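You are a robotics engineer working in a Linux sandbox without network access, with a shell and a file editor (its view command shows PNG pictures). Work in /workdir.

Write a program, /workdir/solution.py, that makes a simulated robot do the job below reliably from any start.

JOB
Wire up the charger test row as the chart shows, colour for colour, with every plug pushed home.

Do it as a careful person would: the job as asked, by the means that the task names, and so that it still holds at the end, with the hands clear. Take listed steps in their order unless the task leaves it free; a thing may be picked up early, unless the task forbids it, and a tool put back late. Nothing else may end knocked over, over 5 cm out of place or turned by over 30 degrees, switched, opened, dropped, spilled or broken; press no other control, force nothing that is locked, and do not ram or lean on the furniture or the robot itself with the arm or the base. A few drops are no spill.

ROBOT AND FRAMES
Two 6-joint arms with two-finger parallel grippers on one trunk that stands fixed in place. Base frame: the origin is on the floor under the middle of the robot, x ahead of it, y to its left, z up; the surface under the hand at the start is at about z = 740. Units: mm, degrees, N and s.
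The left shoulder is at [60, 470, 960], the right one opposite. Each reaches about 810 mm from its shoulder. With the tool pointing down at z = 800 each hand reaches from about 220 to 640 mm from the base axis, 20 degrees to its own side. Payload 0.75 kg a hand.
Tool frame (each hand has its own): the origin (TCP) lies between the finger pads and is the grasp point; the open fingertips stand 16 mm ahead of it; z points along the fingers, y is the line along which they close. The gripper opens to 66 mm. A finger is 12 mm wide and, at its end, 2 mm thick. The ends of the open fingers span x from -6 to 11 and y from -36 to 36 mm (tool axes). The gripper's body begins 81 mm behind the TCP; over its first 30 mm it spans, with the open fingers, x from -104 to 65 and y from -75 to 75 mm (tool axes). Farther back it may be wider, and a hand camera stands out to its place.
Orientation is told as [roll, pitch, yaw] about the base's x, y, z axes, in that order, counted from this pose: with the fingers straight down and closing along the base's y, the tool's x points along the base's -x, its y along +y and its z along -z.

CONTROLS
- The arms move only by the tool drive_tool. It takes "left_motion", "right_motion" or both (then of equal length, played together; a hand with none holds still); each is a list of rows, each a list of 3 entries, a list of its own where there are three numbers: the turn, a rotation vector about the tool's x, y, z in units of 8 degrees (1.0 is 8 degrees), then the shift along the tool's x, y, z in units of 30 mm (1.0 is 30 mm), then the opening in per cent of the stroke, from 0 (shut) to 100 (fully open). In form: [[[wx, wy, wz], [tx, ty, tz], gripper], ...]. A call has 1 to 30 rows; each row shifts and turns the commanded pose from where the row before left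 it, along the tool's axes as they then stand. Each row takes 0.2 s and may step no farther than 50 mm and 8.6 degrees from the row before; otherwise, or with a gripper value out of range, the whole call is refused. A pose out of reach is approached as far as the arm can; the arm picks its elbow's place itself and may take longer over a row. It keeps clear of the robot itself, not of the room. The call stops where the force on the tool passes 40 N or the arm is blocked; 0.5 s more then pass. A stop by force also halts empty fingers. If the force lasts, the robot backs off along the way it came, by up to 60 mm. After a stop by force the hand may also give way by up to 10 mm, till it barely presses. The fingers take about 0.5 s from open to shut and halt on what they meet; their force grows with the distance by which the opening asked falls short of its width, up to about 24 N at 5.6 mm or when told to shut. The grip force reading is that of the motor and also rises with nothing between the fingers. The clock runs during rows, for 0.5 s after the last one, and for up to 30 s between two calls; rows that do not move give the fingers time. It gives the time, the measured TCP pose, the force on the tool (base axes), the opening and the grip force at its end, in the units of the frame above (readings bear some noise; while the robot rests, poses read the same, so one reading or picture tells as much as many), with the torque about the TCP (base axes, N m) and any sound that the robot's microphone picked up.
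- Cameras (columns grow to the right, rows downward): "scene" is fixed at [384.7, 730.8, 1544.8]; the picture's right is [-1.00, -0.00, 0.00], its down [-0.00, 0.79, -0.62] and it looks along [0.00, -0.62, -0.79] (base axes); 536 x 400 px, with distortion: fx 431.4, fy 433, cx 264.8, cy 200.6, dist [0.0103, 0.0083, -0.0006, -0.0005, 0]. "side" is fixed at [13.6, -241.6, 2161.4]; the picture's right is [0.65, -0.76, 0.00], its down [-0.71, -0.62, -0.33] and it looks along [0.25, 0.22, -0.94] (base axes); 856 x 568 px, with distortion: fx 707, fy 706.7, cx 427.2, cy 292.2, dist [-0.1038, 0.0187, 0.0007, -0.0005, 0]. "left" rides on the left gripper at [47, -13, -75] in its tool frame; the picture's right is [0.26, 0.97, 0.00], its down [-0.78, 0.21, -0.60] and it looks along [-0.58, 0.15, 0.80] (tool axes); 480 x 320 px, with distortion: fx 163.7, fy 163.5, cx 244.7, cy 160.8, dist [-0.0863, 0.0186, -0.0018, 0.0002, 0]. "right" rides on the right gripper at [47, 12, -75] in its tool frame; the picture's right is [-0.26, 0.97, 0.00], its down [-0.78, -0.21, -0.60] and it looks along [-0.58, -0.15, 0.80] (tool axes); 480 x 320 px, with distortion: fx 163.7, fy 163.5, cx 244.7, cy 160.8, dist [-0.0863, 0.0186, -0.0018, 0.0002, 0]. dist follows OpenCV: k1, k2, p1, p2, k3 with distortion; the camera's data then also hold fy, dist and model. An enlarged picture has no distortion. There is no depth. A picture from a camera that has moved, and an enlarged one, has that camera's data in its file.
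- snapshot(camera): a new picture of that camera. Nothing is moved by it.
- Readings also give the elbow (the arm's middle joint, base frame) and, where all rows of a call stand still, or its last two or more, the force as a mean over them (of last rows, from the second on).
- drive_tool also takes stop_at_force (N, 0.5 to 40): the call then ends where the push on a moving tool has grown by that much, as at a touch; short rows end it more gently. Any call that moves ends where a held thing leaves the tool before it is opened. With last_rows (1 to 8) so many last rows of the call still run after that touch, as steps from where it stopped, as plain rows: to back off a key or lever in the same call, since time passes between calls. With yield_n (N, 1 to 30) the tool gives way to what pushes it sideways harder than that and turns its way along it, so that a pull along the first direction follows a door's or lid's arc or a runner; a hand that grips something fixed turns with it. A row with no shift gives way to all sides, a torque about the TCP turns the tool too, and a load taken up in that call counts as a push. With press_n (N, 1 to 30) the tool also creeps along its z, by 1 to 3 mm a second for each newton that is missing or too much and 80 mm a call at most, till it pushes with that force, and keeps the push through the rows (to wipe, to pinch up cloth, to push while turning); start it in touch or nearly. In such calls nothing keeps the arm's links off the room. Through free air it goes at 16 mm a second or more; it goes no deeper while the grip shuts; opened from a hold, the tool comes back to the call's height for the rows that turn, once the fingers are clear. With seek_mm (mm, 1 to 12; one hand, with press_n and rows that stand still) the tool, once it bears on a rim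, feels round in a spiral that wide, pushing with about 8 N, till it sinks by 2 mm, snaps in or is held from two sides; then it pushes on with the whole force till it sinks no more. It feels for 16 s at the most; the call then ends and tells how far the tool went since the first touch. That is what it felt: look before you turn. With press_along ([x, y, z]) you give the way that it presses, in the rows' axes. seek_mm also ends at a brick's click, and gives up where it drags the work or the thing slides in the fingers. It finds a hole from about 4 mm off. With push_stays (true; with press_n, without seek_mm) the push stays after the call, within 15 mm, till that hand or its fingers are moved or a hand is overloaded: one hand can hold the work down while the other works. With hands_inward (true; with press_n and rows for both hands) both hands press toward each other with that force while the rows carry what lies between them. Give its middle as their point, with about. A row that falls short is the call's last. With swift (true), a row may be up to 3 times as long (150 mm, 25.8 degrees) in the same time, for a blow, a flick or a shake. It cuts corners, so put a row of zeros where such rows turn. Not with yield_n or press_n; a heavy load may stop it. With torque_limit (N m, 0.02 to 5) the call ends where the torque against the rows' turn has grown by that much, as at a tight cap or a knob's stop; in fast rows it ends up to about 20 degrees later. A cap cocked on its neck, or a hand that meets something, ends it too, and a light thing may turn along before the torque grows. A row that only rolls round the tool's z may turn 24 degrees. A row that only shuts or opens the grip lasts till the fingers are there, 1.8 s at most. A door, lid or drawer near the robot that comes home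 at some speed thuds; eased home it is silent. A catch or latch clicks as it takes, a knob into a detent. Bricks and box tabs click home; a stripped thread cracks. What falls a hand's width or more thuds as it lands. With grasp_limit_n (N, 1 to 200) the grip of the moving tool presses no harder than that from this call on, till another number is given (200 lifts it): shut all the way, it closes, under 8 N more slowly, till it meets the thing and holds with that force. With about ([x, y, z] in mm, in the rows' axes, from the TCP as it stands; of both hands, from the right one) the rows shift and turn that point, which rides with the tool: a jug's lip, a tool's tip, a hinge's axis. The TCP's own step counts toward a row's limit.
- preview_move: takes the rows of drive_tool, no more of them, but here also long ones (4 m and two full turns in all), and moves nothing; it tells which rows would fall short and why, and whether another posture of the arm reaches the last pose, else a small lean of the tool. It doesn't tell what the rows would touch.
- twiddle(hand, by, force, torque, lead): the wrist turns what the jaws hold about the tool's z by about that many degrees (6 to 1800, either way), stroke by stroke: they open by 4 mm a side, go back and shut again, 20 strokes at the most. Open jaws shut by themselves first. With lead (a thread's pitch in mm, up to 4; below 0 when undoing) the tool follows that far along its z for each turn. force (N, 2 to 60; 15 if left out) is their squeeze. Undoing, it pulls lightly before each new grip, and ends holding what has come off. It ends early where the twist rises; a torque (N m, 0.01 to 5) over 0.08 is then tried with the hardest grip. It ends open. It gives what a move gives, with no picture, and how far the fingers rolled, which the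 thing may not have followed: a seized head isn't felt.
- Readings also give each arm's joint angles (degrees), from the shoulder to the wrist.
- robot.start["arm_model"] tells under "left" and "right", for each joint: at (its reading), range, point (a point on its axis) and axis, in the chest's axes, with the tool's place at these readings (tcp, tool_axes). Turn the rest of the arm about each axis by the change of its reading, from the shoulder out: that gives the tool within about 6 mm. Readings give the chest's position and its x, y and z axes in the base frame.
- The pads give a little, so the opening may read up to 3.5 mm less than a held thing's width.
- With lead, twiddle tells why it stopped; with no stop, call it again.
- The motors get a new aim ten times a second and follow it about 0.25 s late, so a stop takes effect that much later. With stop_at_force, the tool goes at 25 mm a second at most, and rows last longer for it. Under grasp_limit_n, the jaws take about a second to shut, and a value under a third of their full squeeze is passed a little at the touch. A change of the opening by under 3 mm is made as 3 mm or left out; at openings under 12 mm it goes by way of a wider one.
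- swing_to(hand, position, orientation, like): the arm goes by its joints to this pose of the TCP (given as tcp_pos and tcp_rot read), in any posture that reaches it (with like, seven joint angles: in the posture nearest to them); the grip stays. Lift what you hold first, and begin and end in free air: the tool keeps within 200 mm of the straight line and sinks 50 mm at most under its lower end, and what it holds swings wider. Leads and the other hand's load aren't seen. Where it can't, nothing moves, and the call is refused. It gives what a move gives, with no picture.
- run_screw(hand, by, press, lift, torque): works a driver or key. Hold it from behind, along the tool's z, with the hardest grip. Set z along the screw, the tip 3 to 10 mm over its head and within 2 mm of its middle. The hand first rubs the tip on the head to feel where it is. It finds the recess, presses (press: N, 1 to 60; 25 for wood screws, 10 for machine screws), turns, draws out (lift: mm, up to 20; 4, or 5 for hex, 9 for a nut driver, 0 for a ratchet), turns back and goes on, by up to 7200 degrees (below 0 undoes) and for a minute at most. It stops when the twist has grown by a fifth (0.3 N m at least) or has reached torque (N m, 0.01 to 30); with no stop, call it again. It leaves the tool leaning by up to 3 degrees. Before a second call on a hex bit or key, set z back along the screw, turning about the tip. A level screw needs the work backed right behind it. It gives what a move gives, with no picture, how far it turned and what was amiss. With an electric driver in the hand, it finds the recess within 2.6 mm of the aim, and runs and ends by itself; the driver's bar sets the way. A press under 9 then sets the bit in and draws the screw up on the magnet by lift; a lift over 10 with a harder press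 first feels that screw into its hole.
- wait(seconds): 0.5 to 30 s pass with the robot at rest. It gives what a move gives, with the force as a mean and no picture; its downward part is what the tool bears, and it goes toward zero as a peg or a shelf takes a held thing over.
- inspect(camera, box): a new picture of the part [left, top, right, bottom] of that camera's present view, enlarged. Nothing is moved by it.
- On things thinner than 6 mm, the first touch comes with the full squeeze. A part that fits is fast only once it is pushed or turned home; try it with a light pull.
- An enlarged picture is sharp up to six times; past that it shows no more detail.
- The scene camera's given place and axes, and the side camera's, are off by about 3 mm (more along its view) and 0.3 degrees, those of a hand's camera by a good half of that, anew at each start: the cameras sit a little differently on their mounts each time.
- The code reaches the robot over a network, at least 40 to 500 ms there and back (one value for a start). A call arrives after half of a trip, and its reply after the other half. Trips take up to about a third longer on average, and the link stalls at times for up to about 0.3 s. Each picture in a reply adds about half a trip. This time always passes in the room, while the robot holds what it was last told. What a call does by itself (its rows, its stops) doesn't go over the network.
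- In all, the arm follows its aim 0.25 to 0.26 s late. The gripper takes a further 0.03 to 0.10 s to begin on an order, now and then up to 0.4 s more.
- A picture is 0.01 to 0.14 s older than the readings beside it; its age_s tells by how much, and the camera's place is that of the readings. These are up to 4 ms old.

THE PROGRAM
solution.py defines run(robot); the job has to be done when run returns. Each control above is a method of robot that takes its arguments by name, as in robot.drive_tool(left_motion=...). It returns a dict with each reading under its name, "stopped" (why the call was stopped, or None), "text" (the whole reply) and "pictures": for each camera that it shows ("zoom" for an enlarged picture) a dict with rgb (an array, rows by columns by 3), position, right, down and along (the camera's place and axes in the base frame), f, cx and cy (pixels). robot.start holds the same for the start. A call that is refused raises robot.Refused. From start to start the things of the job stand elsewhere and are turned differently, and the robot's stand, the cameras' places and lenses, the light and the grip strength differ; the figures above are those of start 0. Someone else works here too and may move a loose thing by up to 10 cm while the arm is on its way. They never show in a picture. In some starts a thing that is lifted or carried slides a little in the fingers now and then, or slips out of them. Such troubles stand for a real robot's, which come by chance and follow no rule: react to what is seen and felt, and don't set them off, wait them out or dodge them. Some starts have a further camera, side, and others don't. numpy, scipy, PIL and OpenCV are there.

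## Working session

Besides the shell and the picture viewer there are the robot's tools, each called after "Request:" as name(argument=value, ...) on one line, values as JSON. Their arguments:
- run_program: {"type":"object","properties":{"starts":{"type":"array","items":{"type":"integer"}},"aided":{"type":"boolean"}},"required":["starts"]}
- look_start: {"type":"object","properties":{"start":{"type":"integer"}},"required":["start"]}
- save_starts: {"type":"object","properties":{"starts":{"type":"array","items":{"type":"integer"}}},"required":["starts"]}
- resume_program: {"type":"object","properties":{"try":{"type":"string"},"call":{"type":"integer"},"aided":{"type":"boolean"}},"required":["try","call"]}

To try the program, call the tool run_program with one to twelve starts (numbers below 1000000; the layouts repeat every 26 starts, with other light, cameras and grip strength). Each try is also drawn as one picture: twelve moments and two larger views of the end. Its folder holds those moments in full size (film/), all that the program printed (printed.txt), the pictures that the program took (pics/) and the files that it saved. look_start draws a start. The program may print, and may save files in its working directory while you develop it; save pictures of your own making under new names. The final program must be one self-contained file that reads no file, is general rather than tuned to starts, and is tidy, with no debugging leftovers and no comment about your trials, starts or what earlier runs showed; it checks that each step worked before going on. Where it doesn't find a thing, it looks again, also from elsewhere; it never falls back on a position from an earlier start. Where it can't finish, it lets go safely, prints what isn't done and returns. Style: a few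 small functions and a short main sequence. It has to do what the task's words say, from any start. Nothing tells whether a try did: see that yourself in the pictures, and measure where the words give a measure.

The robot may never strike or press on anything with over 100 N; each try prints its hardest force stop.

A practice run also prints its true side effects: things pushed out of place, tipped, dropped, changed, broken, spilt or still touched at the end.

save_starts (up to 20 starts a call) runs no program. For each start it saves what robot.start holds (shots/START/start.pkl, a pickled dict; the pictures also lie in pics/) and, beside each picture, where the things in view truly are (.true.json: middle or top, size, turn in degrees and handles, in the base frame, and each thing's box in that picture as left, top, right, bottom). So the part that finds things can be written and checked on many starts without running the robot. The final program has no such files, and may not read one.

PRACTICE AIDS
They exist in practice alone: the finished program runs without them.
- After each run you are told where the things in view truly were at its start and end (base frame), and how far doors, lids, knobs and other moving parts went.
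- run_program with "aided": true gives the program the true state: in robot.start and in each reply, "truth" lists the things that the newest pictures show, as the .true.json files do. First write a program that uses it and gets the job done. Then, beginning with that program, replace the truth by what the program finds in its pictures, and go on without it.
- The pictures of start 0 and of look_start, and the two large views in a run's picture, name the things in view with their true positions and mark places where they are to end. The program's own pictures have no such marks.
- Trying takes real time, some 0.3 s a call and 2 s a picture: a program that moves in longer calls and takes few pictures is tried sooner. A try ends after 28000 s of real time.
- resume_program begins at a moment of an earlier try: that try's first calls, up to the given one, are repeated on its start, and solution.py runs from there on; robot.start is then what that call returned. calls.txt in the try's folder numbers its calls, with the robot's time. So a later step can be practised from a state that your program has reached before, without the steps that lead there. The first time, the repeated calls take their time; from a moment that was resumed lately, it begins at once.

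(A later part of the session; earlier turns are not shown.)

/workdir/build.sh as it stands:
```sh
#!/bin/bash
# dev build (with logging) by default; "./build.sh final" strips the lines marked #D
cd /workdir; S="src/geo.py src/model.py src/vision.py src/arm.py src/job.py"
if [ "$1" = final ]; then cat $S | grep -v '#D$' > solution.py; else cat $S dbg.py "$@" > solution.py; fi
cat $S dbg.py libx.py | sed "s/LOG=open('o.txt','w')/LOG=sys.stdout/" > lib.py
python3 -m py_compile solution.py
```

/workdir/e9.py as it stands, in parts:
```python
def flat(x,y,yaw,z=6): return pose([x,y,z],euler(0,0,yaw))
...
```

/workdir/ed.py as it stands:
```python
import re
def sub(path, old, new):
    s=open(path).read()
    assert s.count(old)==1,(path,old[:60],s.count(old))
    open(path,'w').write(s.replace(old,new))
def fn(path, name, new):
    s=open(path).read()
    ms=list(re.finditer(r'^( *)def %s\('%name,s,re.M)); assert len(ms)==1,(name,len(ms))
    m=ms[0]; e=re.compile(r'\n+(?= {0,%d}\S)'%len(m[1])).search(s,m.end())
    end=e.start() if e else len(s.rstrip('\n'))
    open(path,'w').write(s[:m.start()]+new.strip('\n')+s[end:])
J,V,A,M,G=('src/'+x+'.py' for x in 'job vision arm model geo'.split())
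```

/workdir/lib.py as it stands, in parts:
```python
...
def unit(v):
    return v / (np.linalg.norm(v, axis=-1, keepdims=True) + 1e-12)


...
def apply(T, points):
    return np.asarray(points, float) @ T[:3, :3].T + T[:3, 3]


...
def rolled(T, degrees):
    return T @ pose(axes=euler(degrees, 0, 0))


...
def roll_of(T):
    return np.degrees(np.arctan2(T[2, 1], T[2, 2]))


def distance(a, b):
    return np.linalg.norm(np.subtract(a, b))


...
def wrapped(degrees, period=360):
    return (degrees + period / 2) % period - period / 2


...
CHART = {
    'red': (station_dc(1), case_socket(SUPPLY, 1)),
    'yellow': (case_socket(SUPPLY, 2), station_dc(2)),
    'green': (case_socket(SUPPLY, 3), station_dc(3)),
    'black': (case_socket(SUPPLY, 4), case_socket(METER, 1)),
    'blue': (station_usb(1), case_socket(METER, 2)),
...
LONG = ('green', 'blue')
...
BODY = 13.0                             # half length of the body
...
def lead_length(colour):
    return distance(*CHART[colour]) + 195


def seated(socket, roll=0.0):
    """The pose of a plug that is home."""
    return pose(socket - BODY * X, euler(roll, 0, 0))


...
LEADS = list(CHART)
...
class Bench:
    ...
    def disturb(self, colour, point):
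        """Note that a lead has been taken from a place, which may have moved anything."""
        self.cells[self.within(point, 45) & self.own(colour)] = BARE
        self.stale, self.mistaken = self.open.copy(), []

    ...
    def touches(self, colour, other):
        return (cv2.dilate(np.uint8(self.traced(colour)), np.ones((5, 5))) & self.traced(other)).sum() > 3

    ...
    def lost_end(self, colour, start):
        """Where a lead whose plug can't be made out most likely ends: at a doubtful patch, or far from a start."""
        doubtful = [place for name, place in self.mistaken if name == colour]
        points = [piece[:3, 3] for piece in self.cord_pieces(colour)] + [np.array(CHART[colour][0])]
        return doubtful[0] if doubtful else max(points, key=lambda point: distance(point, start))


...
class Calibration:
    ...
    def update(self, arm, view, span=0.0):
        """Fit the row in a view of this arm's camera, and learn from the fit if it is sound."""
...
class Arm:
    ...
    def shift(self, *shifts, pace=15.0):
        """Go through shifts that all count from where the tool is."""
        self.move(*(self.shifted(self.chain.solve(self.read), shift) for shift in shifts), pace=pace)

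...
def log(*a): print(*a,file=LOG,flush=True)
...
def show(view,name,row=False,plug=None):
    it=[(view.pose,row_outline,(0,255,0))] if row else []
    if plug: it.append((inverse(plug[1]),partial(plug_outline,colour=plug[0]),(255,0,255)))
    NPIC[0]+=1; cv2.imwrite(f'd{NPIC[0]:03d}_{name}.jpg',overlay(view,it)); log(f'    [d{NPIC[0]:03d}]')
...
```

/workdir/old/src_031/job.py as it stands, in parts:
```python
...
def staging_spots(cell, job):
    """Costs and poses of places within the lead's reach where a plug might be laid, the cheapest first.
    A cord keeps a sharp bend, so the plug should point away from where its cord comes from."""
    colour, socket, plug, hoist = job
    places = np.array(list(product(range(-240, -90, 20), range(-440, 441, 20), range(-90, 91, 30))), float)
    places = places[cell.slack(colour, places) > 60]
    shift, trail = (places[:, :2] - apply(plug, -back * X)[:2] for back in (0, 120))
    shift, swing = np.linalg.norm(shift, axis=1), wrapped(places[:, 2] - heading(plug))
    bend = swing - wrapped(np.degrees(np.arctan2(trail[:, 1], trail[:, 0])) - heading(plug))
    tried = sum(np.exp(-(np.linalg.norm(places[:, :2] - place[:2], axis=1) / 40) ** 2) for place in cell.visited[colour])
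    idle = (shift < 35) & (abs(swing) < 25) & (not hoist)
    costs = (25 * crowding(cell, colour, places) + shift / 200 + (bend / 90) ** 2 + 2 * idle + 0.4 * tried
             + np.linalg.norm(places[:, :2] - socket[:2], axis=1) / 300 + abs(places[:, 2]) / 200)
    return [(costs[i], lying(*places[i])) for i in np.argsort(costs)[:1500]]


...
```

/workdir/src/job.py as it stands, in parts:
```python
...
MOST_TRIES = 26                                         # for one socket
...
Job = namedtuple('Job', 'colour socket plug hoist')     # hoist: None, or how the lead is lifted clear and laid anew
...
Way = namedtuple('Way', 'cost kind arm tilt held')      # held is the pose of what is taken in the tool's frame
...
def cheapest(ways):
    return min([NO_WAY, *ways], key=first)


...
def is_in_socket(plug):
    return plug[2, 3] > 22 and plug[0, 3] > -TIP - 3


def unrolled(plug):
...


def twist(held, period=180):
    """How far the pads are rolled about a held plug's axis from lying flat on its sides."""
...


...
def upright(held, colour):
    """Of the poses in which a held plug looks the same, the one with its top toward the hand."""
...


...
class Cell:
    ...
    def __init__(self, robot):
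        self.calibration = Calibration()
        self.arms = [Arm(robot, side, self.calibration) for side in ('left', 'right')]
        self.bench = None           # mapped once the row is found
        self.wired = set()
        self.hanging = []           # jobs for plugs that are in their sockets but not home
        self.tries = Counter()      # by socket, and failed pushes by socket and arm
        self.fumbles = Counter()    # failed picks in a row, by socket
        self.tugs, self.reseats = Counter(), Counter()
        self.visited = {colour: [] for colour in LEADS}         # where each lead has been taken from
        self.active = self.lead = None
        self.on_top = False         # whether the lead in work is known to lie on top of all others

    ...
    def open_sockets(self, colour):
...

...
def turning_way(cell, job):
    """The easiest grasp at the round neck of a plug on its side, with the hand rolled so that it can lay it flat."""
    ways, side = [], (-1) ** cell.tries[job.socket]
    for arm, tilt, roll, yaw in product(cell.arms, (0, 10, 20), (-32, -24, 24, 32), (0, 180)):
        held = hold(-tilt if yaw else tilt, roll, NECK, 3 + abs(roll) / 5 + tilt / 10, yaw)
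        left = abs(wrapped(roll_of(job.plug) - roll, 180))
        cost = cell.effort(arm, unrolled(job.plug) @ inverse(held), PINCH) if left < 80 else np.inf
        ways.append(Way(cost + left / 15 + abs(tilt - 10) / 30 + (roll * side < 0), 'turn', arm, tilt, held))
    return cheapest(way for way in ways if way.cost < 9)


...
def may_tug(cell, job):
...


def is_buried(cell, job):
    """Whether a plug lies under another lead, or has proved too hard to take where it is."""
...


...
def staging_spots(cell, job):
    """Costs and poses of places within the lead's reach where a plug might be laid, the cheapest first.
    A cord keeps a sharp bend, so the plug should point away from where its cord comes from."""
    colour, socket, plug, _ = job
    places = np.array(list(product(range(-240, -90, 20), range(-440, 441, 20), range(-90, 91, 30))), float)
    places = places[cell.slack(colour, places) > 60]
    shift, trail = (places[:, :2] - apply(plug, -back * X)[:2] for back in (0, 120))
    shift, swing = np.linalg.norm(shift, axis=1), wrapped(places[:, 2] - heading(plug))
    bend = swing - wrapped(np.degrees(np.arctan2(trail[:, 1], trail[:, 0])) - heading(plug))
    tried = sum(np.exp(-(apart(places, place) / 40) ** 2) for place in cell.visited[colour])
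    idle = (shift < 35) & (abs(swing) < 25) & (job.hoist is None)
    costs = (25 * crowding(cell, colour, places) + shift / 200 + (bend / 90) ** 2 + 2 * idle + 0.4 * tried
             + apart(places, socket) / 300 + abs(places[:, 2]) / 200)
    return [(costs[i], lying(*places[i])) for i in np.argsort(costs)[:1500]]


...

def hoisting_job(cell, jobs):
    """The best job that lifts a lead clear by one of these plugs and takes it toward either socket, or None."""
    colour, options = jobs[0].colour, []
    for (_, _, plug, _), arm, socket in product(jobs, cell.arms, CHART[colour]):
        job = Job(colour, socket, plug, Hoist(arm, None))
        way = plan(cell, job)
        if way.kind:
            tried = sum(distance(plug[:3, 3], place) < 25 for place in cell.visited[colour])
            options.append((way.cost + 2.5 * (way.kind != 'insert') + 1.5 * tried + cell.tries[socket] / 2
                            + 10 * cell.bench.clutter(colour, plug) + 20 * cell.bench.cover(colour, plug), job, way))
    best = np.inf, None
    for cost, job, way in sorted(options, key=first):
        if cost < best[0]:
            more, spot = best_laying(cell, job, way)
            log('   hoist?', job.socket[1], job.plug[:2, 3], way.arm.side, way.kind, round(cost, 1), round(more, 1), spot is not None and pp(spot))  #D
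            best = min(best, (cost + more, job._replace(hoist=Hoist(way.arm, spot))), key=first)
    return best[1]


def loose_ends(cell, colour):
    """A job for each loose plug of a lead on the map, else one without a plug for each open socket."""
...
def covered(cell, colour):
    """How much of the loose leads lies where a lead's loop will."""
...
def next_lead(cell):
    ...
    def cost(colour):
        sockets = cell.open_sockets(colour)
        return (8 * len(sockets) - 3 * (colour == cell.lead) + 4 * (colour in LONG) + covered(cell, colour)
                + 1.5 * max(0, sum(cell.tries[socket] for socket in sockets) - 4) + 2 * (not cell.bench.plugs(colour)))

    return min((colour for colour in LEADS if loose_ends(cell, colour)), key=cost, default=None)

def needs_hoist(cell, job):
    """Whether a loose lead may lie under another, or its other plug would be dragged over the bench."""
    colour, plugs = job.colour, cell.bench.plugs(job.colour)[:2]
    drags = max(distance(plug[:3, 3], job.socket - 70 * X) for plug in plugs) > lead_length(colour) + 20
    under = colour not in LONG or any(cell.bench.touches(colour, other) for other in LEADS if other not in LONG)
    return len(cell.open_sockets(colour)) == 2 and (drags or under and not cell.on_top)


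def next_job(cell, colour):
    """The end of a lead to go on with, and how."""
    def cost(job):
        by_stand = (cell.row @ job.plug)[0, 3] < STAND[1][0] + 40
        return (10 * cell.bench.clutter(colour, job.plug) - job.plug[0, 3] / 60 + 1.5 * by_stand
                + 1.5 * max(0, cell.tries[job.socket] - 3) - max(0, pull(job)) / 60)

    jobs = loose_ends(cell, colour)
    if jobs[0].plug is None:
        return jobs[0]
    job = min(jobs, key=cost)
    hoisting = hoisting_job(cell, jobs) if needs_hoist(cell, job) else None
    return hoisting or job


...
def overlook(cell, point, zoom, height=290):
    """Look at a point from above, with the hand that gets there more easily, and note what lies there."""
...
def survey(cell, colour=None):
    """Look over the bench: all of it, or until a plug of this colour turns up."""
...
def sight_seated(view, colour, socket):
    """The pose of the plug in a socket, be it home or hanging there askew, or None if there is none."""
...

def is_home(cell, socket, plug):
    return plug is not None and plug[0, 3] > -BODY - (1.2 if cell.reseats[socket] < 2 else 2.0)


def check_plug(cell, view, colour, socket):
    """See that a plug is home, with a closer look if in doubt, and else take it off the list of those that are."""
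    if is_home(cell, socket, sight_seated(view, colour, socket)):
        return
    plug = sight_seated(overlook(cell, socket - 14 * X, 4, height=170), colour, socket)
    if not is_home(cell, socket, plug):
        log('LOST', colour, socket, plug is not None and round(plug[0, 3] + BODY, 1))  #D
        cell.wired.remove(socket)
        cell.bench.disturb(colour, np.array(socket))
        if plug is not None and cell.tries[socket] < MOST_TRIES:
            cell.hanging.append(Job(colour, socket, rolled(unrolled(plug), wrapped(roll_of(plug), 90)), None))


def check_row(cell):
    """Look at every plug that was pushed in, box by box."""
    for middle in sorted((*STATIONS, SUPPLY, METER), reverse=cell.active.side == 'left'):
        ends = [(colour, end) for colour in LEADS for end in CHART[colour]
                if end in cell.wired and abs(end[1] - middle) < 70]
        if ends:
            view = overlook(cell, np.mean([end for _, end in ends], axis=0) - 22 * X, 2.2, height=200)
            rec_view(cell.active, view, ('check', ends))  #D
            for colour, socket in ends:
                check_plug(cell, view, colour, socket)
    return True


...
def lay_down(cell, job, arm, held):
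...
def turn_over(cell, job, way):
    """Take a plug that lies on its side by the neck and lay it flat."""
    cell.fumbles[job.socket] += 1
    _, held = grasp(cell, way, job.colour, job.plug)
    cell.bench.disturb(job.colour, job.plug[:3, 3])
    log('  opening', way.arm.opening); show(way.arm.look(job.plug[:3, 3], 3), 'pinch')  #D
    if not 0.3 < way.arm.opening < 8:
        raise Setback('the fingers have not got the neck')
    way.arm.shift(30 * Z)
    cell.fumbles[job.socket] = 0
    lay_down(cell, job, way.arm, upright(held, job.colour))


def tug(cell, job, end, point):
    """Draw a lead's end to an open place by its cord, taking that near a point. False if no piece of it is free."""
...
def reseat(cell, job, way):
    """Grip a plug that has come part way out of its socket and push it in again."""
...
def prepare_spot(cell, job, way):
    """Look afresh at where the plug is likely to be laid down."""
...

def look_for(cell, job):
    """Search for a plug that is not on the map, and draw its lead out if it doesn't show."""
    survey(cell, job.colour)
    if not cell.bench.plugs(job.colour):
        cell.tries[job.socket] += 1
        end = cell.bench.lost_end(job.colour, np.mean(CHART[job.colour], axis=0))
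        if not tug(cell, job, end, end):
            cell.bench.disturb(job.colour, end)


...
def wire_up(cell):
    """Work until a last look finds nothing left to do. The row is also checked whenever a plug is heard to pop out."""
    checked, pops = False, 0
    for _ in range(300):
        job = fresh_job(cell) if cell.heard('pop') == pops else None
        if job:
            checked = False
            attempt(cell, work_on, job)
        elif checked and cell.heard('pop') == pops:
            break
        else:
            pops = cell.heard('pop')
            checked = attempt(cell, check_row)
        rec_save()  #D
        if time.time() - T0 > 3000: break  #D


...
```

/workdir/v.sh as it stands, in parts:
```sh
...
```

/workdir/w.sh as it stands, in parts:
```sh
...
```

```bash
cd /workdir && cat runs/03[13]*/o.txt | grep HEARD | sed -E 's/ (left|right) [0-9.]+$//' | sort | uniq -c; awk '/HEARD.*pop/{f=1} f{print} /RESEATED/{if(f)exit}' runs/033_start61/o.txt | grep -vE '^    (g|l|\[)' | cut -c1-150 | tail -42; grep -h 'heard' -r runs/033_start61/printed.txt | head
```

```text
      5   HEARD pop
      1   HEARD pop, pop
      1   HEARD pop, thud
    283   HEARD snap
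      1   HEARD thud
    p [16.  0.  0.] [ 5.94  0.42 -1.15] [-16.4   8.9   2.6] 10.8
    p [20.  0.  0.] [ 7.34  0.28 -1.21] [-22.2  12.5   2. ] 10.8
    p [23.  0.  0.] [ 7.86  0.27 -1.18] [-23.    9.2   0.4] 10.8
    p [25.  0.  0.] [ 8.58  0.52 -1.08] [-27.2  13.7  -5. ] 10.8
  HEARD snap left 901.0
    p [27.  0.  0.] [11.39  0.99 -0.33] [-14.9  -2.2  -1.2] 11.0
HOME black (0.0, -99.5, 33.9)
  look [-22.  346.   29.9] left
CHECK red (0.0, 346.0, 29.9) 51 0.96 [-5.05 -1.93 -0.04] [-5.1  0.4  6.1]
  look [-14.  346.   29.9] left
CHECK red (0.0, 346.0, 29.9) 52 0.84 [-5.12 -2.04 -0.32] [-7.3  0.6  6. ]
LOST red (0.0, 346.0, 29.9) -5.1
  look [-22.  219.5  33.9] left
CHECK red (0.0, 219.5, 33.9) 0 0.0 [-0. -0.  0.] [-30.   0.  -0.]
  look [-14.  219.5  33.9] left
CHECK red (0.0, 219.5, 33.9) 0 0.0 [-0. -0.  0.] [0. 0. 0.]
LOST red (0.0, 219.5, 33.9) False
  look [-22. -27.  68.] left
CHECK white (0.0, -27.0, 68.0) 46 0.85 [0.46 0.19 0.08] [-0.8  0.2  0.1]
  look [ -22.   -166.17   33.9 ] right
CHECK black (0.0, -99.5, 33.9) 46 0.94 [-0.43  0.24  0.22] [-5.2  2.3 -0.9]
CHECK white (0.0, -179.5, 33.9) 54 1.0 [-0.12 -0.76 -0.47] [ 1.   2.4 -0.4]
CHECK orange (0.0, -219.5, 33.9) 49 0.92 [ 0.37 -1.17 -0.27] [-3.7  1.7 -1.7]
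  look [ -22. -346.   68.] right
CHECK orange (0.0, -346.0, 68.0) 56 1.0 [ 0.24  0.52 -1.  ] [-0.3 -0.8 -0.6]
JOB red (0.0, 346.0, 29.9) [-18.1 344.   29.6] [-7.3  0.6  6. ] None try 1 t 931.1 call 543
  plan stage left 0.24 (20, 0) lies -7.3 clutter 12 0
  sight red [-16.  344.5  29.6] [-8.4 -1.   5.6] 49 1.0 merit 32.7 under 22.8
  lowered [-1.1  -0.97 -0.37] [1.79 0.65 0.66]
    p [12.  0.  0.] [7.04 0.73 0.01] [-24.2   2.7   3.9] 11.0
    p [16.  0.  0.] [7.58 1.06 0.11] [-28.2   2.1   2.9] 11.0
    p [20.  0.  0.] [10.54  1.28  0.4 ] [-22.9   1.7  -1.4] 11.0
    p [23.  0.  0.] [11.94  1.52  0.05] [-33.9   4.8   0.9] 10.8
    p [25.  0.  0.] [12.02  1.45  0.2 ] [-31.9   5.1  -6.2] 10.8
STOP left stopped in row 2 (left hand): the force on the tool passed its limit at 40 N (the readings are from after the stop); the commanded pose is n
STOP left stopped in row 5 (left hand): the force on the tool passed its limit at 40 N (the readings are from after the stop); the commanded pose is n
  EASED [-33.3   4.1   4.6]
  EASED [-33.3   4.1   4.6]
    p [31.  0.  0.] [12.34  1.7  -0.03] [-33.3   4.1   4.6] 10.8
STOP left stopped in row 3 (left hand): the force on the tool passed its limit at 40 N (the readings are from after the stop); the commanded pose is n
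STOP left stopped in row 4 (left hand): the force on the tool passed its limit at 40 N (the readings are from after the stop); the commanded pose is n
RESEATED red (0.0, 346.0, 29.9)
```

```bash
cd /workdir && python3 mp.py runs/033_start11 24 31 2; grep -E 'JOB|hoist\?' runs/033_start11/o.txt | sed -n '/black (0.0, 99.5.*try 0/,/orange/p' | cut -c1-170
```

```text
JOB black (0.0, 99.5, 33.9) [ -95.2 -305.2    6. ] [  0.   0. -50.] ('HOIST', 'right', '[-52.5 123.1   6. ] [ 0.  0. 80.]') try 0 t 2074.7 call 1250
   hoist? 99.5 [-200.25   82.25] left insert 0.9 6.8 [-62.  445.5   6. ] [ 0.  0. 70.]
   hoist? -99.5 [-200.25   82.25] right insert 1.1 inf False
   hoist? 99.5 [-200.25   82.25] right stage 3.2 1.5 [-52.5 123.1   6. ] [ 0.  0. 80.]
   hoist? -99.5 [-200.25   82.25] left stage 3.8 1.3 [-127.5 -183.1    6. ] [  0.   0. -80.]
JOB black (0.0, 99.5, 33.9) [-200.2   82.2    6. ] [  0.   0. 100.] ('HOIST', 'right', '[-52.5 123.1   6. ] [ 0.  0. 80.]') try 1 t 2179.1 call 1310
   hoist? 99.5 [-105.75  107.25] left insert 1.0 6.8 [-62.  445.5   6. ] [ 0.  0. 70.]
   hoist? -99.5 [-105.75  107.25] right insert 1.7 inf False
   hoist? -99.5 [-105.75  107.25] left stage 3.5 1.3 [-127.5 -183.1    6. ] [  0.   0. -80.]
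JOB black (0.0, -99.5, 33.9) [-105.8  107.2    6. ] [ 0.  0. 70.] ('HOIST', 'left', '[-127.5 -183.1    6. ] [  0.   0. -80.]') try 2 t 2305.8 call 1382
   hoist? -219.5 [ -69.25 -390.75] right stage 3.3 0.7 [ -60. -159.    6.] [ 0.  0. 90.]
   hoist? -346.0 [ -69.25 -390.75] right stage 3.3 1.4 [ -64.3 -536.1    6. ] [  0.   0. -80.]
JOB orange (0.0, -219.5, 33.9) [ -69.2 -390.8    6. ] [   0.    0. -100.] ('HOIST', 'right', '[ -60. -159.    6.] [ 0.  0. 90.]') try 0 t 2420.3 call 1448
```

View /workdir/m.png

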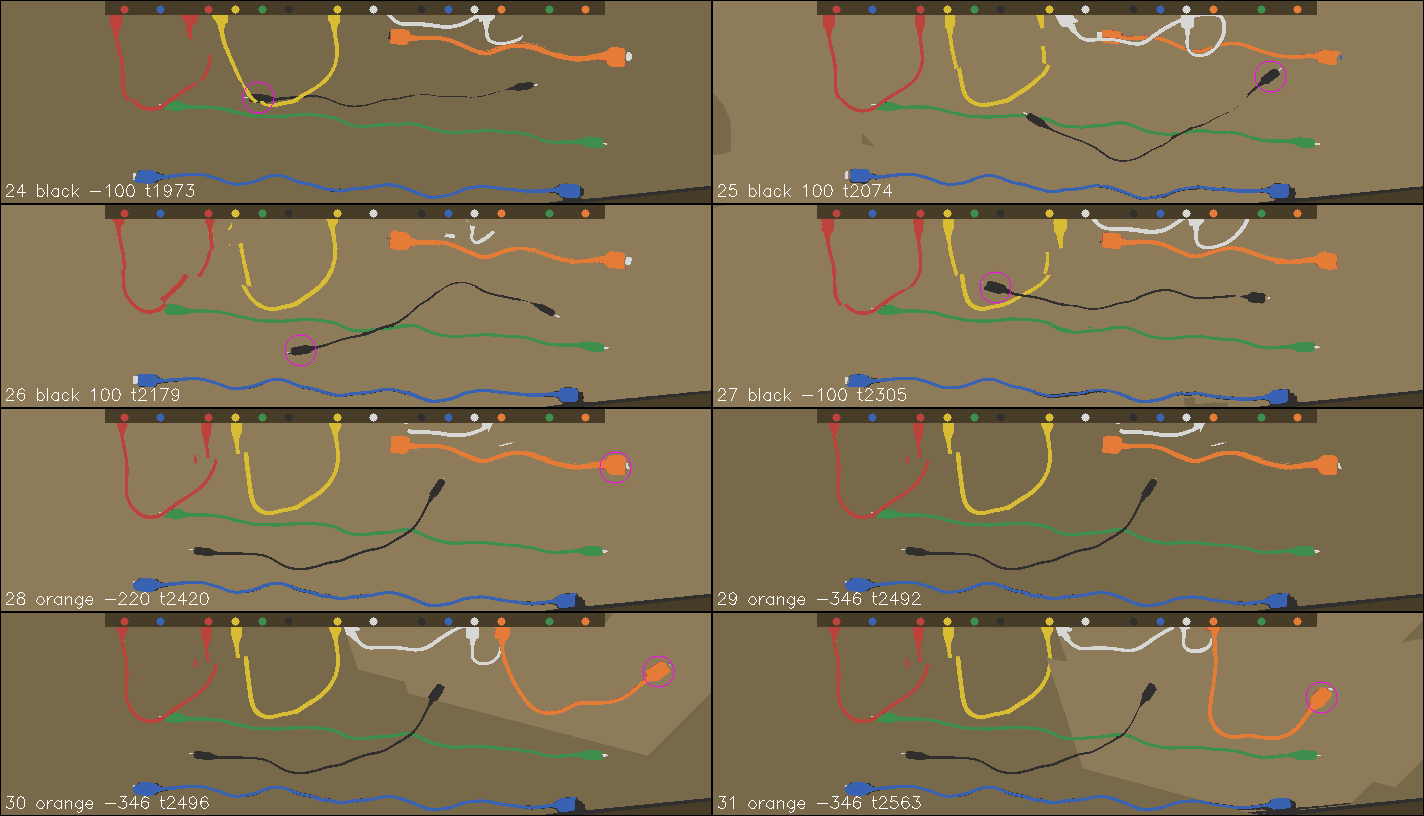

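```bash
cd /workdir && python3 - <<'E'
import re,glob
from collections import Counter
C=Counter(); big=[]
for run in sorted(glob.glob('runs/03[13]*')):
    T={}
    for l in open(run+'/o.txt'):
        m=re.match(r'JOB (\w+) \(0.0, ([-\d.]+).* try (\d+)',l)
        if m: T[m[1],m[2]]=int(m[3])+1
    C.update(T.values()); big+=[(run[-2:],*k,v) for k,v in T.items() if v>=6]
print(sorted(C.items())); print(big)
E
for s in 52 69; do ./w.sh runs/033_start$s 230 | grep -E 'F\|' ; done; grep -h -B3 'held back' runs/033*/o.txt | grep -E 'lagging|held back' | cut -c1-80 | head -30
```

```text
[(1, 146), (2, 85), (3, 26), (4, 7), (5, 6), (6, 2), (7, 2), (10, 1), (12, 1), (14, 2)]
[('12', 'black', '99.5', 6), ('16', 'blue', '-139.5', 7), ('11', 'white', '-179.5', 10), ('11', 'white', '-27.0', 14), ('53', 'orange', '-346.0', 7), ('58', 'orange', '-219.5', 14), ('58', 'black', '99.5', 6), ('69', 'white', '-27.0', 12)]
red 219 [-81 395 90] HL[-60 163 -90]#0 t81|ins L|F|F|F|F|F|F|F|FAILED|lay [-100 220 0]
red 346 [-93 456 50]#0 t251|ins L|F|F|F|F|F|F|F|F|F|F|F|F|FAILED|lay [-100 340 0]
white -27 [-170 57 90]#0 t1560|ins R|F|HOME
black 99 [-102 125 40]#1 t1103|ins L|F|F|F|F|HOME
white -27 [-190 -152 0]#9 t2072|ins R cl 0 7|tug [-147 -243 0] R 1 by [-15 -57 0]|F|
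white -27 [-190 -152 0]#10 t2093|ins R cl 0 4|F|F|F|FAILED|lay [-100 0 0]
orange -346 [-15 -342 -11]#1 t2509|ins R|F|F|F|F|F|F|F|RESEATED
blue -139 [-243 -83 -40]#1 t3243|ins R cl 0 6|F|F|HOME
orange -346 [-14 -344 -6]#2 t3323|ins R|F|F|F|F|F|F|RESEATED
  lagging [ 4.16 -9.59 38.21]
  lagging [ 3.96 -9.19 37.21]
  lagging [ 3.86 -8.99 36.31]
  SETBACK outer the hand is held back
  lagging [ 1.77 -5.39 33.37]
  lagging [ 2.07 -5.09 32.47]
  lagging [ 1.97 -5.09 31.97]
  SETBACK outer the hand is held back
  lagging [ 1.61 -9.06 34.26]
  lagging [ 1.81 -8.66 33.36]
  lagging [ 1.71 -8.06 32.56]
  SETBACK outer the hand is held back
  lagging [ 1.44 -6.99 34.67]
  lagging [ 1.34 -6.59 33.97]
  lagging [ 1.14 -6.29 32.87]
  SETBACK outer the hand is held back
  lagging [139.12 310.99  73.85]
  lagging [139.42 310.79  74.15]
  lagging [139.62 310.49  74.45]
  SETBACK the hand is held back
  lagging [ 4.51  9.01 36.61]
  lagging [ 4.21  8.61 36.01]
  lagging [ 4.21  8.11 35.11]
  SETBACK outer the hand is held back
  lagging [ 0.37  7.08 35.82]
  lagging [ 0.27  6.98 35.12]
  lagging [ 0.17  6.78 34.22]
  SETBACK outer the hand is held back
  lagging [ 2.09 10.92 34.92]
  lagging [ 1.79 10.82 34.02]
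```

```bash
cd /workdir && for r in runs/033*; do grep -B12 -A2 'held back' $r/o.txt | grep -vE '^    |lagging' | cut -c1-120 | sed "s/^/${r:15} /" | tail -5; done | head -50; sed -n '/^JOB red (0.0, 346.0.*try 0/,/FAILED/p' runs/033_start52/o.txt | grep -vE '^    (g|l|\[)' | cut -c1-130 | head -70
```

```text
2   hoisted [-159.8 -189.9  102.5] [  1.6 -40.7 -91. ] [-12.   19.9   5.7]
2   lay down [-220.  -120.     8.3] [ -0.  -0. -90.] twist 0.7494820454857347
2   lowered [0.2  0.81 0.39] [ 1.08 -2.17  5.04]
2   SETBACK outer the hand is held back
2   look [-63.75 378.75   6.  ] left
4   hoisted [-133.9 -192.1   98.5] [ -1.8 -25.9 -89.5] [-10.8  17.9   6.5]
4   lay down [-140.  -160.     7.5] [ -0.   0. -60.] twist -1.0292446539257583
4   lowered [ 0.8  -0.87 -0.59] [ 0.23 -0.49  4.08]
4   SETBACK outer the hand is held back
4   look [-63.75 378.75   6.  ] left
5   hoisted [-244.  -191.4  108.4] [  0.1 -47.5 -91. ] [-7.  19.1  7.1]
5   lay down [-120.    20.     8.2] [0. 0. 0.] twist -1.0242597053907332
5   lowered [-0.68  1.75 -0.79] [ 1.14 -1.75  4.73]
5   SETBACK outer the hand is held back
5   look [-63.75 378.75   6.  ] left
7   hoisted [-164.3 -303.2  103.8] [  0.4 -31.6 -80.3] [-11.   19.5   4.9]
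7   lay down [-120.  -140.     7.5] [0. 0. 0.] twist -0.3316751166735088
7   lowered [ 3.27 -1.15 -2.28] [ 0.23 -0.78  4.9 ]
7   SETBACK outer the hand is held back
7   look [-63.75 378.75   6.  ] left
8   held orange [ 2.6 -0.1 23.3] [ 176.8  -66.5 -177.7] 18 0.5 merit 1.4 open 16.7 moved [ 0.89  0.14 -4.98 -2.6  26.8  -0
8   hoisted [-163.9 -385.3  358. ] [  0.1 -20.5 -63.2] [ 0.3  2.4 -7.8]
8 SHORT ["would meet the robot's body; short by 15.0 mm and 8.0 degrees)"]
8   SETBACK the hand is held back
8   lay down [-100.  -440.    27.4] [-0. -0. 60.] twist 1.1357580187533074
9   hoisted [-245.5  145.9  107. ] [  0.4 -31.4 100.5] [ -8.5 -17.7   3.9]
9   lay down [-100.   -20.     7.5] [0. 0. 0.] twist 0.491043754032944
9   lowered [-0.32 -0.37 -1.82] [1.31 1.26 5.01]
9   SETBACK outer the hand is held back
9   look [-63.75 378.75   6.  ] left
5   hoisted [-132.2  191.7  104.5] [-0.5 -6.5 89.9] [-14.2 -19.8   1.6]
5   lay down [-160.   200.     7.5] [-0.  0. 60.] twist -0.6910434487632244
5   lowered [ 1.28 -0.71 -0.  ] [-0.08  1.39  4.85]
5   SETBACK outer the hand is held back
5   look [-63.75 378.75   6.  ] left
7   hoisted [-190.8  278.7   98.7] [ -0.9 -46.5 100.4] [ -5.5 -14.    6.4]
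7   lay down [-100.   100.     7.5] [0. 0. 0.] twist -0.7461378429205752
7   lowered [-0.47 -1.01 -2.72] [0.87 3.36 7.08]
7   SETBACK outer the hand is held back
7   look [-63.75 378.75   6.  ] left
9   hoisted [-128.8  189.9  106.9] [  0.7 -26.   89.5] [-14.1 -17.9   3.4]
9   lay down [-200.   160.     7.5] [ 0.  0. 90.] twist 0.47597943869995163
9   lowered [ 0.1  -1.85 -3.12] [0.46 1.09 5.41]
9   SETBACK outer the hand is held back
9   look [-63.75 378.75   6.  ] left
JOB red (0.0, 346.0, 29.9) [-93.8 456.8   6. ] [ 0.  0. 50.] None try 0 t 251.7 call 159
  sight red [-87.  458.4   2.7] [ 0.8 -0.1 51. ] 52 1.0 merit 32.5 under -3.4
  plan insert left 0.48 (20, 0) lies 0.8 clutter 0 0
  sight red [-86.2 458.7   3.8] [ 1.9  1.7 51.3] 51 1.0 merit 32.4 under -2.7
  lowered [ 0.05 -0.16  0.15] [ 1.12 -0.49  0.54]
  held red [-2.2  0.5 16.2] [-179.1  -20.1  179.8] 20 0.91 merit 11.4 open 10.8 moved [ 1.57  0.98 -1.86 -0.85  0.25 -0.17]
  insert cost 0.0 roll 0.8526355892602311
  held red [-2.8  0.5 17.6] [ 179.1  -13.3 -179.4] 23 0.96 merit 11.4 open 10.8 moved [ 1.04  0.17 -1.05 -1.58 -6.72 -0.76]
  socket 16 1.0 [-0.85  1.33 -0.4 ]
  held red [-3.1  0.6 17.8] [ 179.6  -14.5 -179.7] 22 0.96 merit 12.1 open 10.8 moved [ 0.34  0.09 -0.14  0.45  1.19  0.23]
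  socket 14 1.0 [-1.08  1.56 -0.73]
    p [6. 0. 0.] [5.34 2.28 1.1 ] [-9.5  3.9  2.2] 10.8
  entered [5.34 2.28 1.1 ]
    p [12.  0.  0.] [6.22 2.19 1.39] [-25.5   5.7   1.9] 10.8
    p [16.  0.  0.] [6.32 2.1  1.3 ] [-27.2   5.1   1.8] 10.8
    p [20.  0.  0.] [6.43 2.12 1.19] [-29.9   5.3   1.2] 10.8
STOP left stopped in row 1 (left hand): the force on the tool passed its limit at 40 N (the readings are from after the stop); the
STOP left stopped in row 4 (left hand): the force on the tool passed its limit at 40 N (the readings are from after the stop); the
STOP left stopped in row 3 (left hand): the force on the tool passed its limit at 40 N (the readings are from after the stop); the
STOP left stopped in row 5 (left hand): the force on the tool passed its limit at 40 N (the readings are from after the stop); the
STOP left stopped in row 4 (left hand): the force on the tool passed its limit at 40 N (the readings are from after the stop); the
STOP left stopped in row 5 (left hand): the force on the tool passed its limit at 40 N (the readings are from after the stop); the
STOP left stopped in row 4 (left hand): the force on the tool passed its limit at 40 N (the readings are from after the stop); the
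  held red [-2.5  0.6 18.9] [ 178.   -17.4 -179.1] 23 0.92 merit 11.9 open 10.8 moved [-0.3  -0.02 -1.23 -1.44  2.83 -0.48]
  socket 14 1.0 [-1.15  1.44 -0.9 ]
    p [6. 0. 0.] [6.32 0.39 1.28] [-14.4   3.1   4.1] 10.8
  entered [6.32 0.39 1.28]
    p [12.  0.  0.] [6.52 0.35 1.08] [-33.1   8.3   3.7] 10.8
  EASED [-23.4   4.9   5.8]
    p [16.  0.  0.] [6.64 0.38 0.97] [-23.4   4.9   5.8] 10.8
    p [20.  0.  0.] [6.73 0.39 0.98] [-33.3   5.9   5. ] 10.8
STOP left stopped in row 1 (left hand): the force on the tool passed its limit at 40 N (the readings are from after the stop); the
STOP left stopped in row 4 (left hand): the force on the tool passed its limit at 40 N (the readings are from after the stop); the
  EASED [-34.9   6.4   8.2]
    p [27.  0.  0.] [ 7.11 -0.02  0.12] [-34.9   6.4   8.2] 10.8
STOP left stopped in row 3 (left hand): the force on the tool passed its limit at 40 N (the readings are from after the stop); the
  EASED [ 4.  -1.3  0. ]
    p [31.  0.  0.] [ 6.4  -0.4  -0.74] [ 4.  -1.3  0. ] 10.8
STOP left stopped in row 5 (left hand): the force on the tool passed its limit at 40 N (the readings are from after the stop); the
STOP left stopped in row 4 (left hand): the force on the tool passed its limit at 40 N (the readings are from after the stop); the
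  FAILED
```

```bash
cd /workdir && python3 - <<'E'
from ed import *
sub(J,"""        self.tugs, self.reseats = Counter(), Counter()
""","""        self.tugs, self.turns, self.reseats = Counter(), Counter(), Counter()
""")
sub(J,'''    """The easiest grasp at the round neck of a plug on its side, with the hand rolled so that it can lay it flat."""
    ways, side = [], (-1) ** cell.tries[job.socket]
''','''    """The easiest grasp at the round neck of a plug on its side, with the hand rolled so that it can lay it flat.
    A plug that has rolled back is turned the other way."""
    ways = []
''')
sub(J,'''        ways.append(Way(cost + left / 15 + abs(tilt - 10) / 30 + (roll * side < 0), 'turn', arm, tilt, held))
    return cheapest(way for way in ways if way.cost < 9)''','''        again = twist(held) * cell.turns[job.socket] > 0
        ways.append(Way(cost + left / 15 + abs(tilt - 10) / 30 + 2.5 * again, 'turn', arm, tilt, held))
    return cheapest(way for way in ways if way.cost < 9.5)''')
sub(J,'''    cell.fumbles[job.socket] = 0
    lay_down(cell, job, way.arm, upright(held, job.colour))''','''    cell.fumbles[job.socket] = 0
    cell.turns[job.socket] = np.sign(twist(way.held))
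    lay_down(cell, job, way.arm, upright(held, job.colour))''')
sub(J,"""        self.tugs, self.turns, self.reseats = Counter(), Counter(), Counter()
""","""        self.turns = Counter()      # the way in which a plug was last turned over, by socket
        self.tugs, self.reseats = Counter(), Counter()
""")
sub(J,'''    colour, socket, plug, _ = job
    places = np.array(list(product(range(-240''','''    colour, socket, plug, hoist = job
    places = np.array(list(product(range(-240''')
sub(J,"for back in (0, 120))","for back in (0, 400 if hoist else 120))")
sub(J,"(abs(swing) < 25) & (job.hoist is None)","(abs(swing) < 25) & (hoist is None)")
sub(J,'''        return (8 * len(sockets) - 3 * (colour == cell.lead) + 4 * (colour in LONG) + covered(cell, colour)
                + 1.5 * max(0, sum(cell.tries[socket] for socket in sockets) - 4) + 2 * (not cell.bench.plugs(colour)))
''','''        tried = max(0, sum(cell.tries[socket] for socket in sockets) - 4)
        return (8 * len(sockets) - (3 + 3 * cell.on_top) * (colour == cell.lead) + 4 * (colour in LONG)
                + covered(cell, colour) + 1.5 * tried + 2 * (not cell.bench.plugs(colour)))
''')
fn(J,'needs_hoist','''def needs_hoist(cell, job):
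    """Whether a loose lead may lie under another, or its other plug would be dragged far over the bench."""
    colour, plugs = job.colour, cell.bench.plugs(job.colour)[:2]
    drag = max(distance(plug[:3, 3], job.socket - 70 * X) for plug in plugs) - lead_length(colour)
    under = colour not in LONG or any(cell.bench.touches(colour, other) for other in LEADS if other not in LONG)
    return len(cell.open_sockets(colour)) == 2 and (drag > 80 if cell.on_top else drag > 20 or under)


def fresh_start(cell, job):
    """For a plug that is hard to get at or to lay flat: the job that hoists its lead by the wired end, or None."""
    wired = set(CHART[job.colour]) & cell.wired
    if not wired or cell.tries[job.socket] % 8 < 7:
        return None
    cell.tries[job.socket] += 1
    cell.wired -= wired
    hoisting = hoisting_job(cell, [Job(job.colour, end, seated(end), None) for end in wired])
    cell.wired |= wired
    return hoisting
''')
sub(J,'''    jobs = loose_ends(cell, colour)
    if jobs[0].plug is None:
        return jobs[0]
    job = min(jobs, key=cost)
    hoisting = hoisting_job(cell, jobs) if needs_hoist(cell, job) else None
    return hoisting or job''','''    jobs = loose_ends(cell, colour)
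    job = jobs[0] if jobs[0].plug is None else min(jobs, key=cost)
    hoisting = hoisting_job(cell, jobs) if job.plug is not None and needs_hoist(cell, job) else fresh_start(cell, job)
    return hoisting or job''')
fn(J,'is_home','''def is_home(cell, socket, plug):
    return plug is not None and apply(plug, BODY * X)[0] > (-1.2 if cell.reseats[socket] < 2 else -2.0)
''')
fn(J,'check_plug','''def check_socket(cell, colour, socket):
    """Look closely at a socket and note whether its plug is home, only part way in or gone. False if it is gone."""
    plug = sight_seated(overlook(cell, socket - 14 * X, 4, height=170), colour, socket)
    if is_home(cell, socket, plug):
        cell.wired.add(socket)
    else:
        if socket in cell.wired or plug is not None: log('LOST', colour, socket, plug is not None and round(plug[0, 3] + BODY, 1))  #D
        cell.wired.discard(socket)
        cell.bench.disturb(colour, np.array(socket))
        if plug is not None and cell.tries[socket] < MOST_TRIES:
            cell.hanging.append(Job(colour, socket, rolled(unrolled(plug), wrapped(roll_of(plug), 90)), None))
    return plug is not None
''')
sub(J,'''    """Look at every plug that was pushed in, box by box."""''','''    """Look at every plug that was pushed in, box by box, and more closely if in doubt."""''')
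sub(J,'''                check_plug(cell, view, colour, socket)
''','''                if not is_home(cell, socket, sight_seated(view, colour, socket)):
                    check_socket(cell, colour, socket)
''')
fn(J,'look_for','''def look_for(cell, job):
    """Search the bench and the socket for a plug that is not on the map, and draw its lead out if it doesn't show."""
    survey(cell, job.colour)
    if not cell.bench.plugs(job.colour):
        cell.tries[job.socket] += 1
        end = cell.bench.lost_end(job.colour, np.mean(CHART[job.colour], axis=0))
        if not check_socket(cell, job.colour, job.socket):
            tug(cell, job, end, end)
''')
E
grep -n 'is_in_socket' src/job.py
```

```text
32:def is_in_socket(plug):
200:    return not is_in_socket(job.plug) and cell.tugs[job.socket] < 2 + cell.tries[job.socket] // 4
736:    if is_in_socket(plug):
991:    plug = plug if is_in_socket(plug) else examine(cell, job)
998:    if is_in_socket(plug):
```

```bash
cd /workdir && python3 - <<'E'
from ed import *
fn(J,'fresh_start','''def fresh_start(cell, job):
    """For a plug that is hard to get at or to lay flat: the job that unplugs its lead and hoists it anew, or None."""
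    wired = set(CHART[job.colour]) & cell.wired
    if not wired or cell.tries[job.socket] % 8 < 7:
        return None
    cell.tries[job.socket] += 1
    cell.wired -= wired
    hoisting = hoisting_job(cell, [Job(job.colour, end, seated(end), None) for end in wired], wired)
    if hoisting is None:
        cell.wired |= wired
    return hoisting
''')
sub(J,'''def hoisting_job(cell, jobs):
    """The best job that lifts a lead clear by one of these plugs and takes it toward either socket, or None."""''','''def hoisting_job(cell, jobs, sockets):
    """The best job that lifts a lead clear by one of these plugs and takes it toward one of these sockets, or None."""''')
sub(J,"product(jobs, cell.arms, CHART[colour]):","product(jobs, cell.arms, sockets):")
sub(J,'''    hoisting = hoisting_job(cell, jobs) if job.plug is not None and needs_hoist(cell, job) else fresh_start(cell, job)
    return hoisting or job''','''    if job.plug is not None and needs_hoist(cell, job):
        return hoisting_job(cell, jobs, CHART[colour]) or job
    return fresh_start(cell, job) or job''')
sub(J,'''    if is_in_socket(plug):
        way.arm.shift(-22 * X, pace=5)
''','''    if is_in_socket(plug):
        cell.wired.discard(socket)
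        way.arm.shift(-22 * unit(plug[:3, 0] * [1, 1, 0]), pace=5)
''')
sub(J,'''    if is_in_socket(plug):
        cell.reseats[socket] += 1
        if cell.reseats[socket] % 3 or not way.kind:
            cell.wired.add(socket)
            if way.kind:
                reseat(cell, job, way)
            return
    elif not way.kind or may_tug(cell, job) and is_buried(cell, job):
        if tug(cell, job, plug[:3, 3], apply(plug, -55 * X)) or not way.kind:
            return
    if way.kind != 'insert' and not job.hoist:
        prepare_spot(cell, job, way)
    (turn_over if way.kind == 'turn' else carry)(cell, job, way)
''','''    if is_in_socket(plug):
        cell.wired.add(socket)      # so that it is checked again, whatever happens now
        cell.reseats[socket] += not job.hoist
        if way.kind and not job.hoist and cell.reseats[socket] % 3 and plug[0, 0] > 0.96:
            return reseat(cell, job, way)
    elif not way.kind or may_tug(cell, job) and is_buried(cell, job):
        if tug(cell, job, plug[:3, 3], apply(plug, -55 * X)):
            return
    if way.kind in ('stage', 'turn') and not job.hoist:
        prepare_spot(cell, job, way)
    if way.kind:
        (turn_over if way.kind == 'turn' else carry)(cell, job, way)
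''')
E
sed -n '/^def plan/,/^def may_tug/p' src/job.py; sed -n '/^def reseat/,/^def insert/p' src/job.py
```

```text
def plan(cell, job):
    """How to take a plug: straight for its socket if that can be done, else to lay it somewhere better."""
    clear = cell.bench.clutter(job.colour, job.plug) < 0.04 + 0.025 * cell.tries[job.socket]
    way, arms = NO_WAY, [job.hoist.arm] if job.hoist else cell.arms
    if clear and cell.fumbles[job.socket] % 4 < 2:
        way = direct_way(cell, job, [way for way in insertions(cell, job.colour, job.socket) if way.arm in arms])
    if job.colour in USB and abs(roll_of(job.plug)) > 50 and cell.fumbles[job.socket] % 4 < 2:
        way = turning_way(cell, job)
    return way if way.kind else staging_way(cell, job.colour, job.plug, arms)


def may_tug(cell, job):
def reseat(cell, job, way):
    """Grip a plug that has come part way out of its socket and push it in again."""
    glide, held = grasp(cell, way, job.colour, job.plug)
    glide.point, glide.target, glide.lead = apply(held, TIP * X), np.array(job.socket), np.zeros(3)
    press_home(glide)
    log('RESEATED', job.colour, job.socket)  #D
    let_go(way.arm, jaws(job.colour) - 2)


def insert(cell, job, arm, held):
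```

```bash
cd /workdir && sed -i 's/time.time() - T0 > 3000/time.time() - T0 > 4500/' src/job.py && cat > force_fresh.py <<'E'


_fs = fresh_start; FORCED = set()
def fresh_start(cell, job):
    if job.colour in ('white', 'blue') and job.colour not in FORCED and set(CHART[job.colour]) & cell.wired:
        FORCED.add(job.colour); keep = cell.tries[job.socket]; cell.tries[job.socket] = 7
        r = _fs(cell, job); cell.tries[job.socket] = keep; log('FORCED', r is not None); return r
    return _fs(cell, job)
E
./build.sh force_fresh.py && awk 'length>120 && !/#D$/ {print FILENAME": "FNR}' src/*.py; python3 -m pyflakes solution.py 2>/dev/null | head
```

```text
(no output)
```

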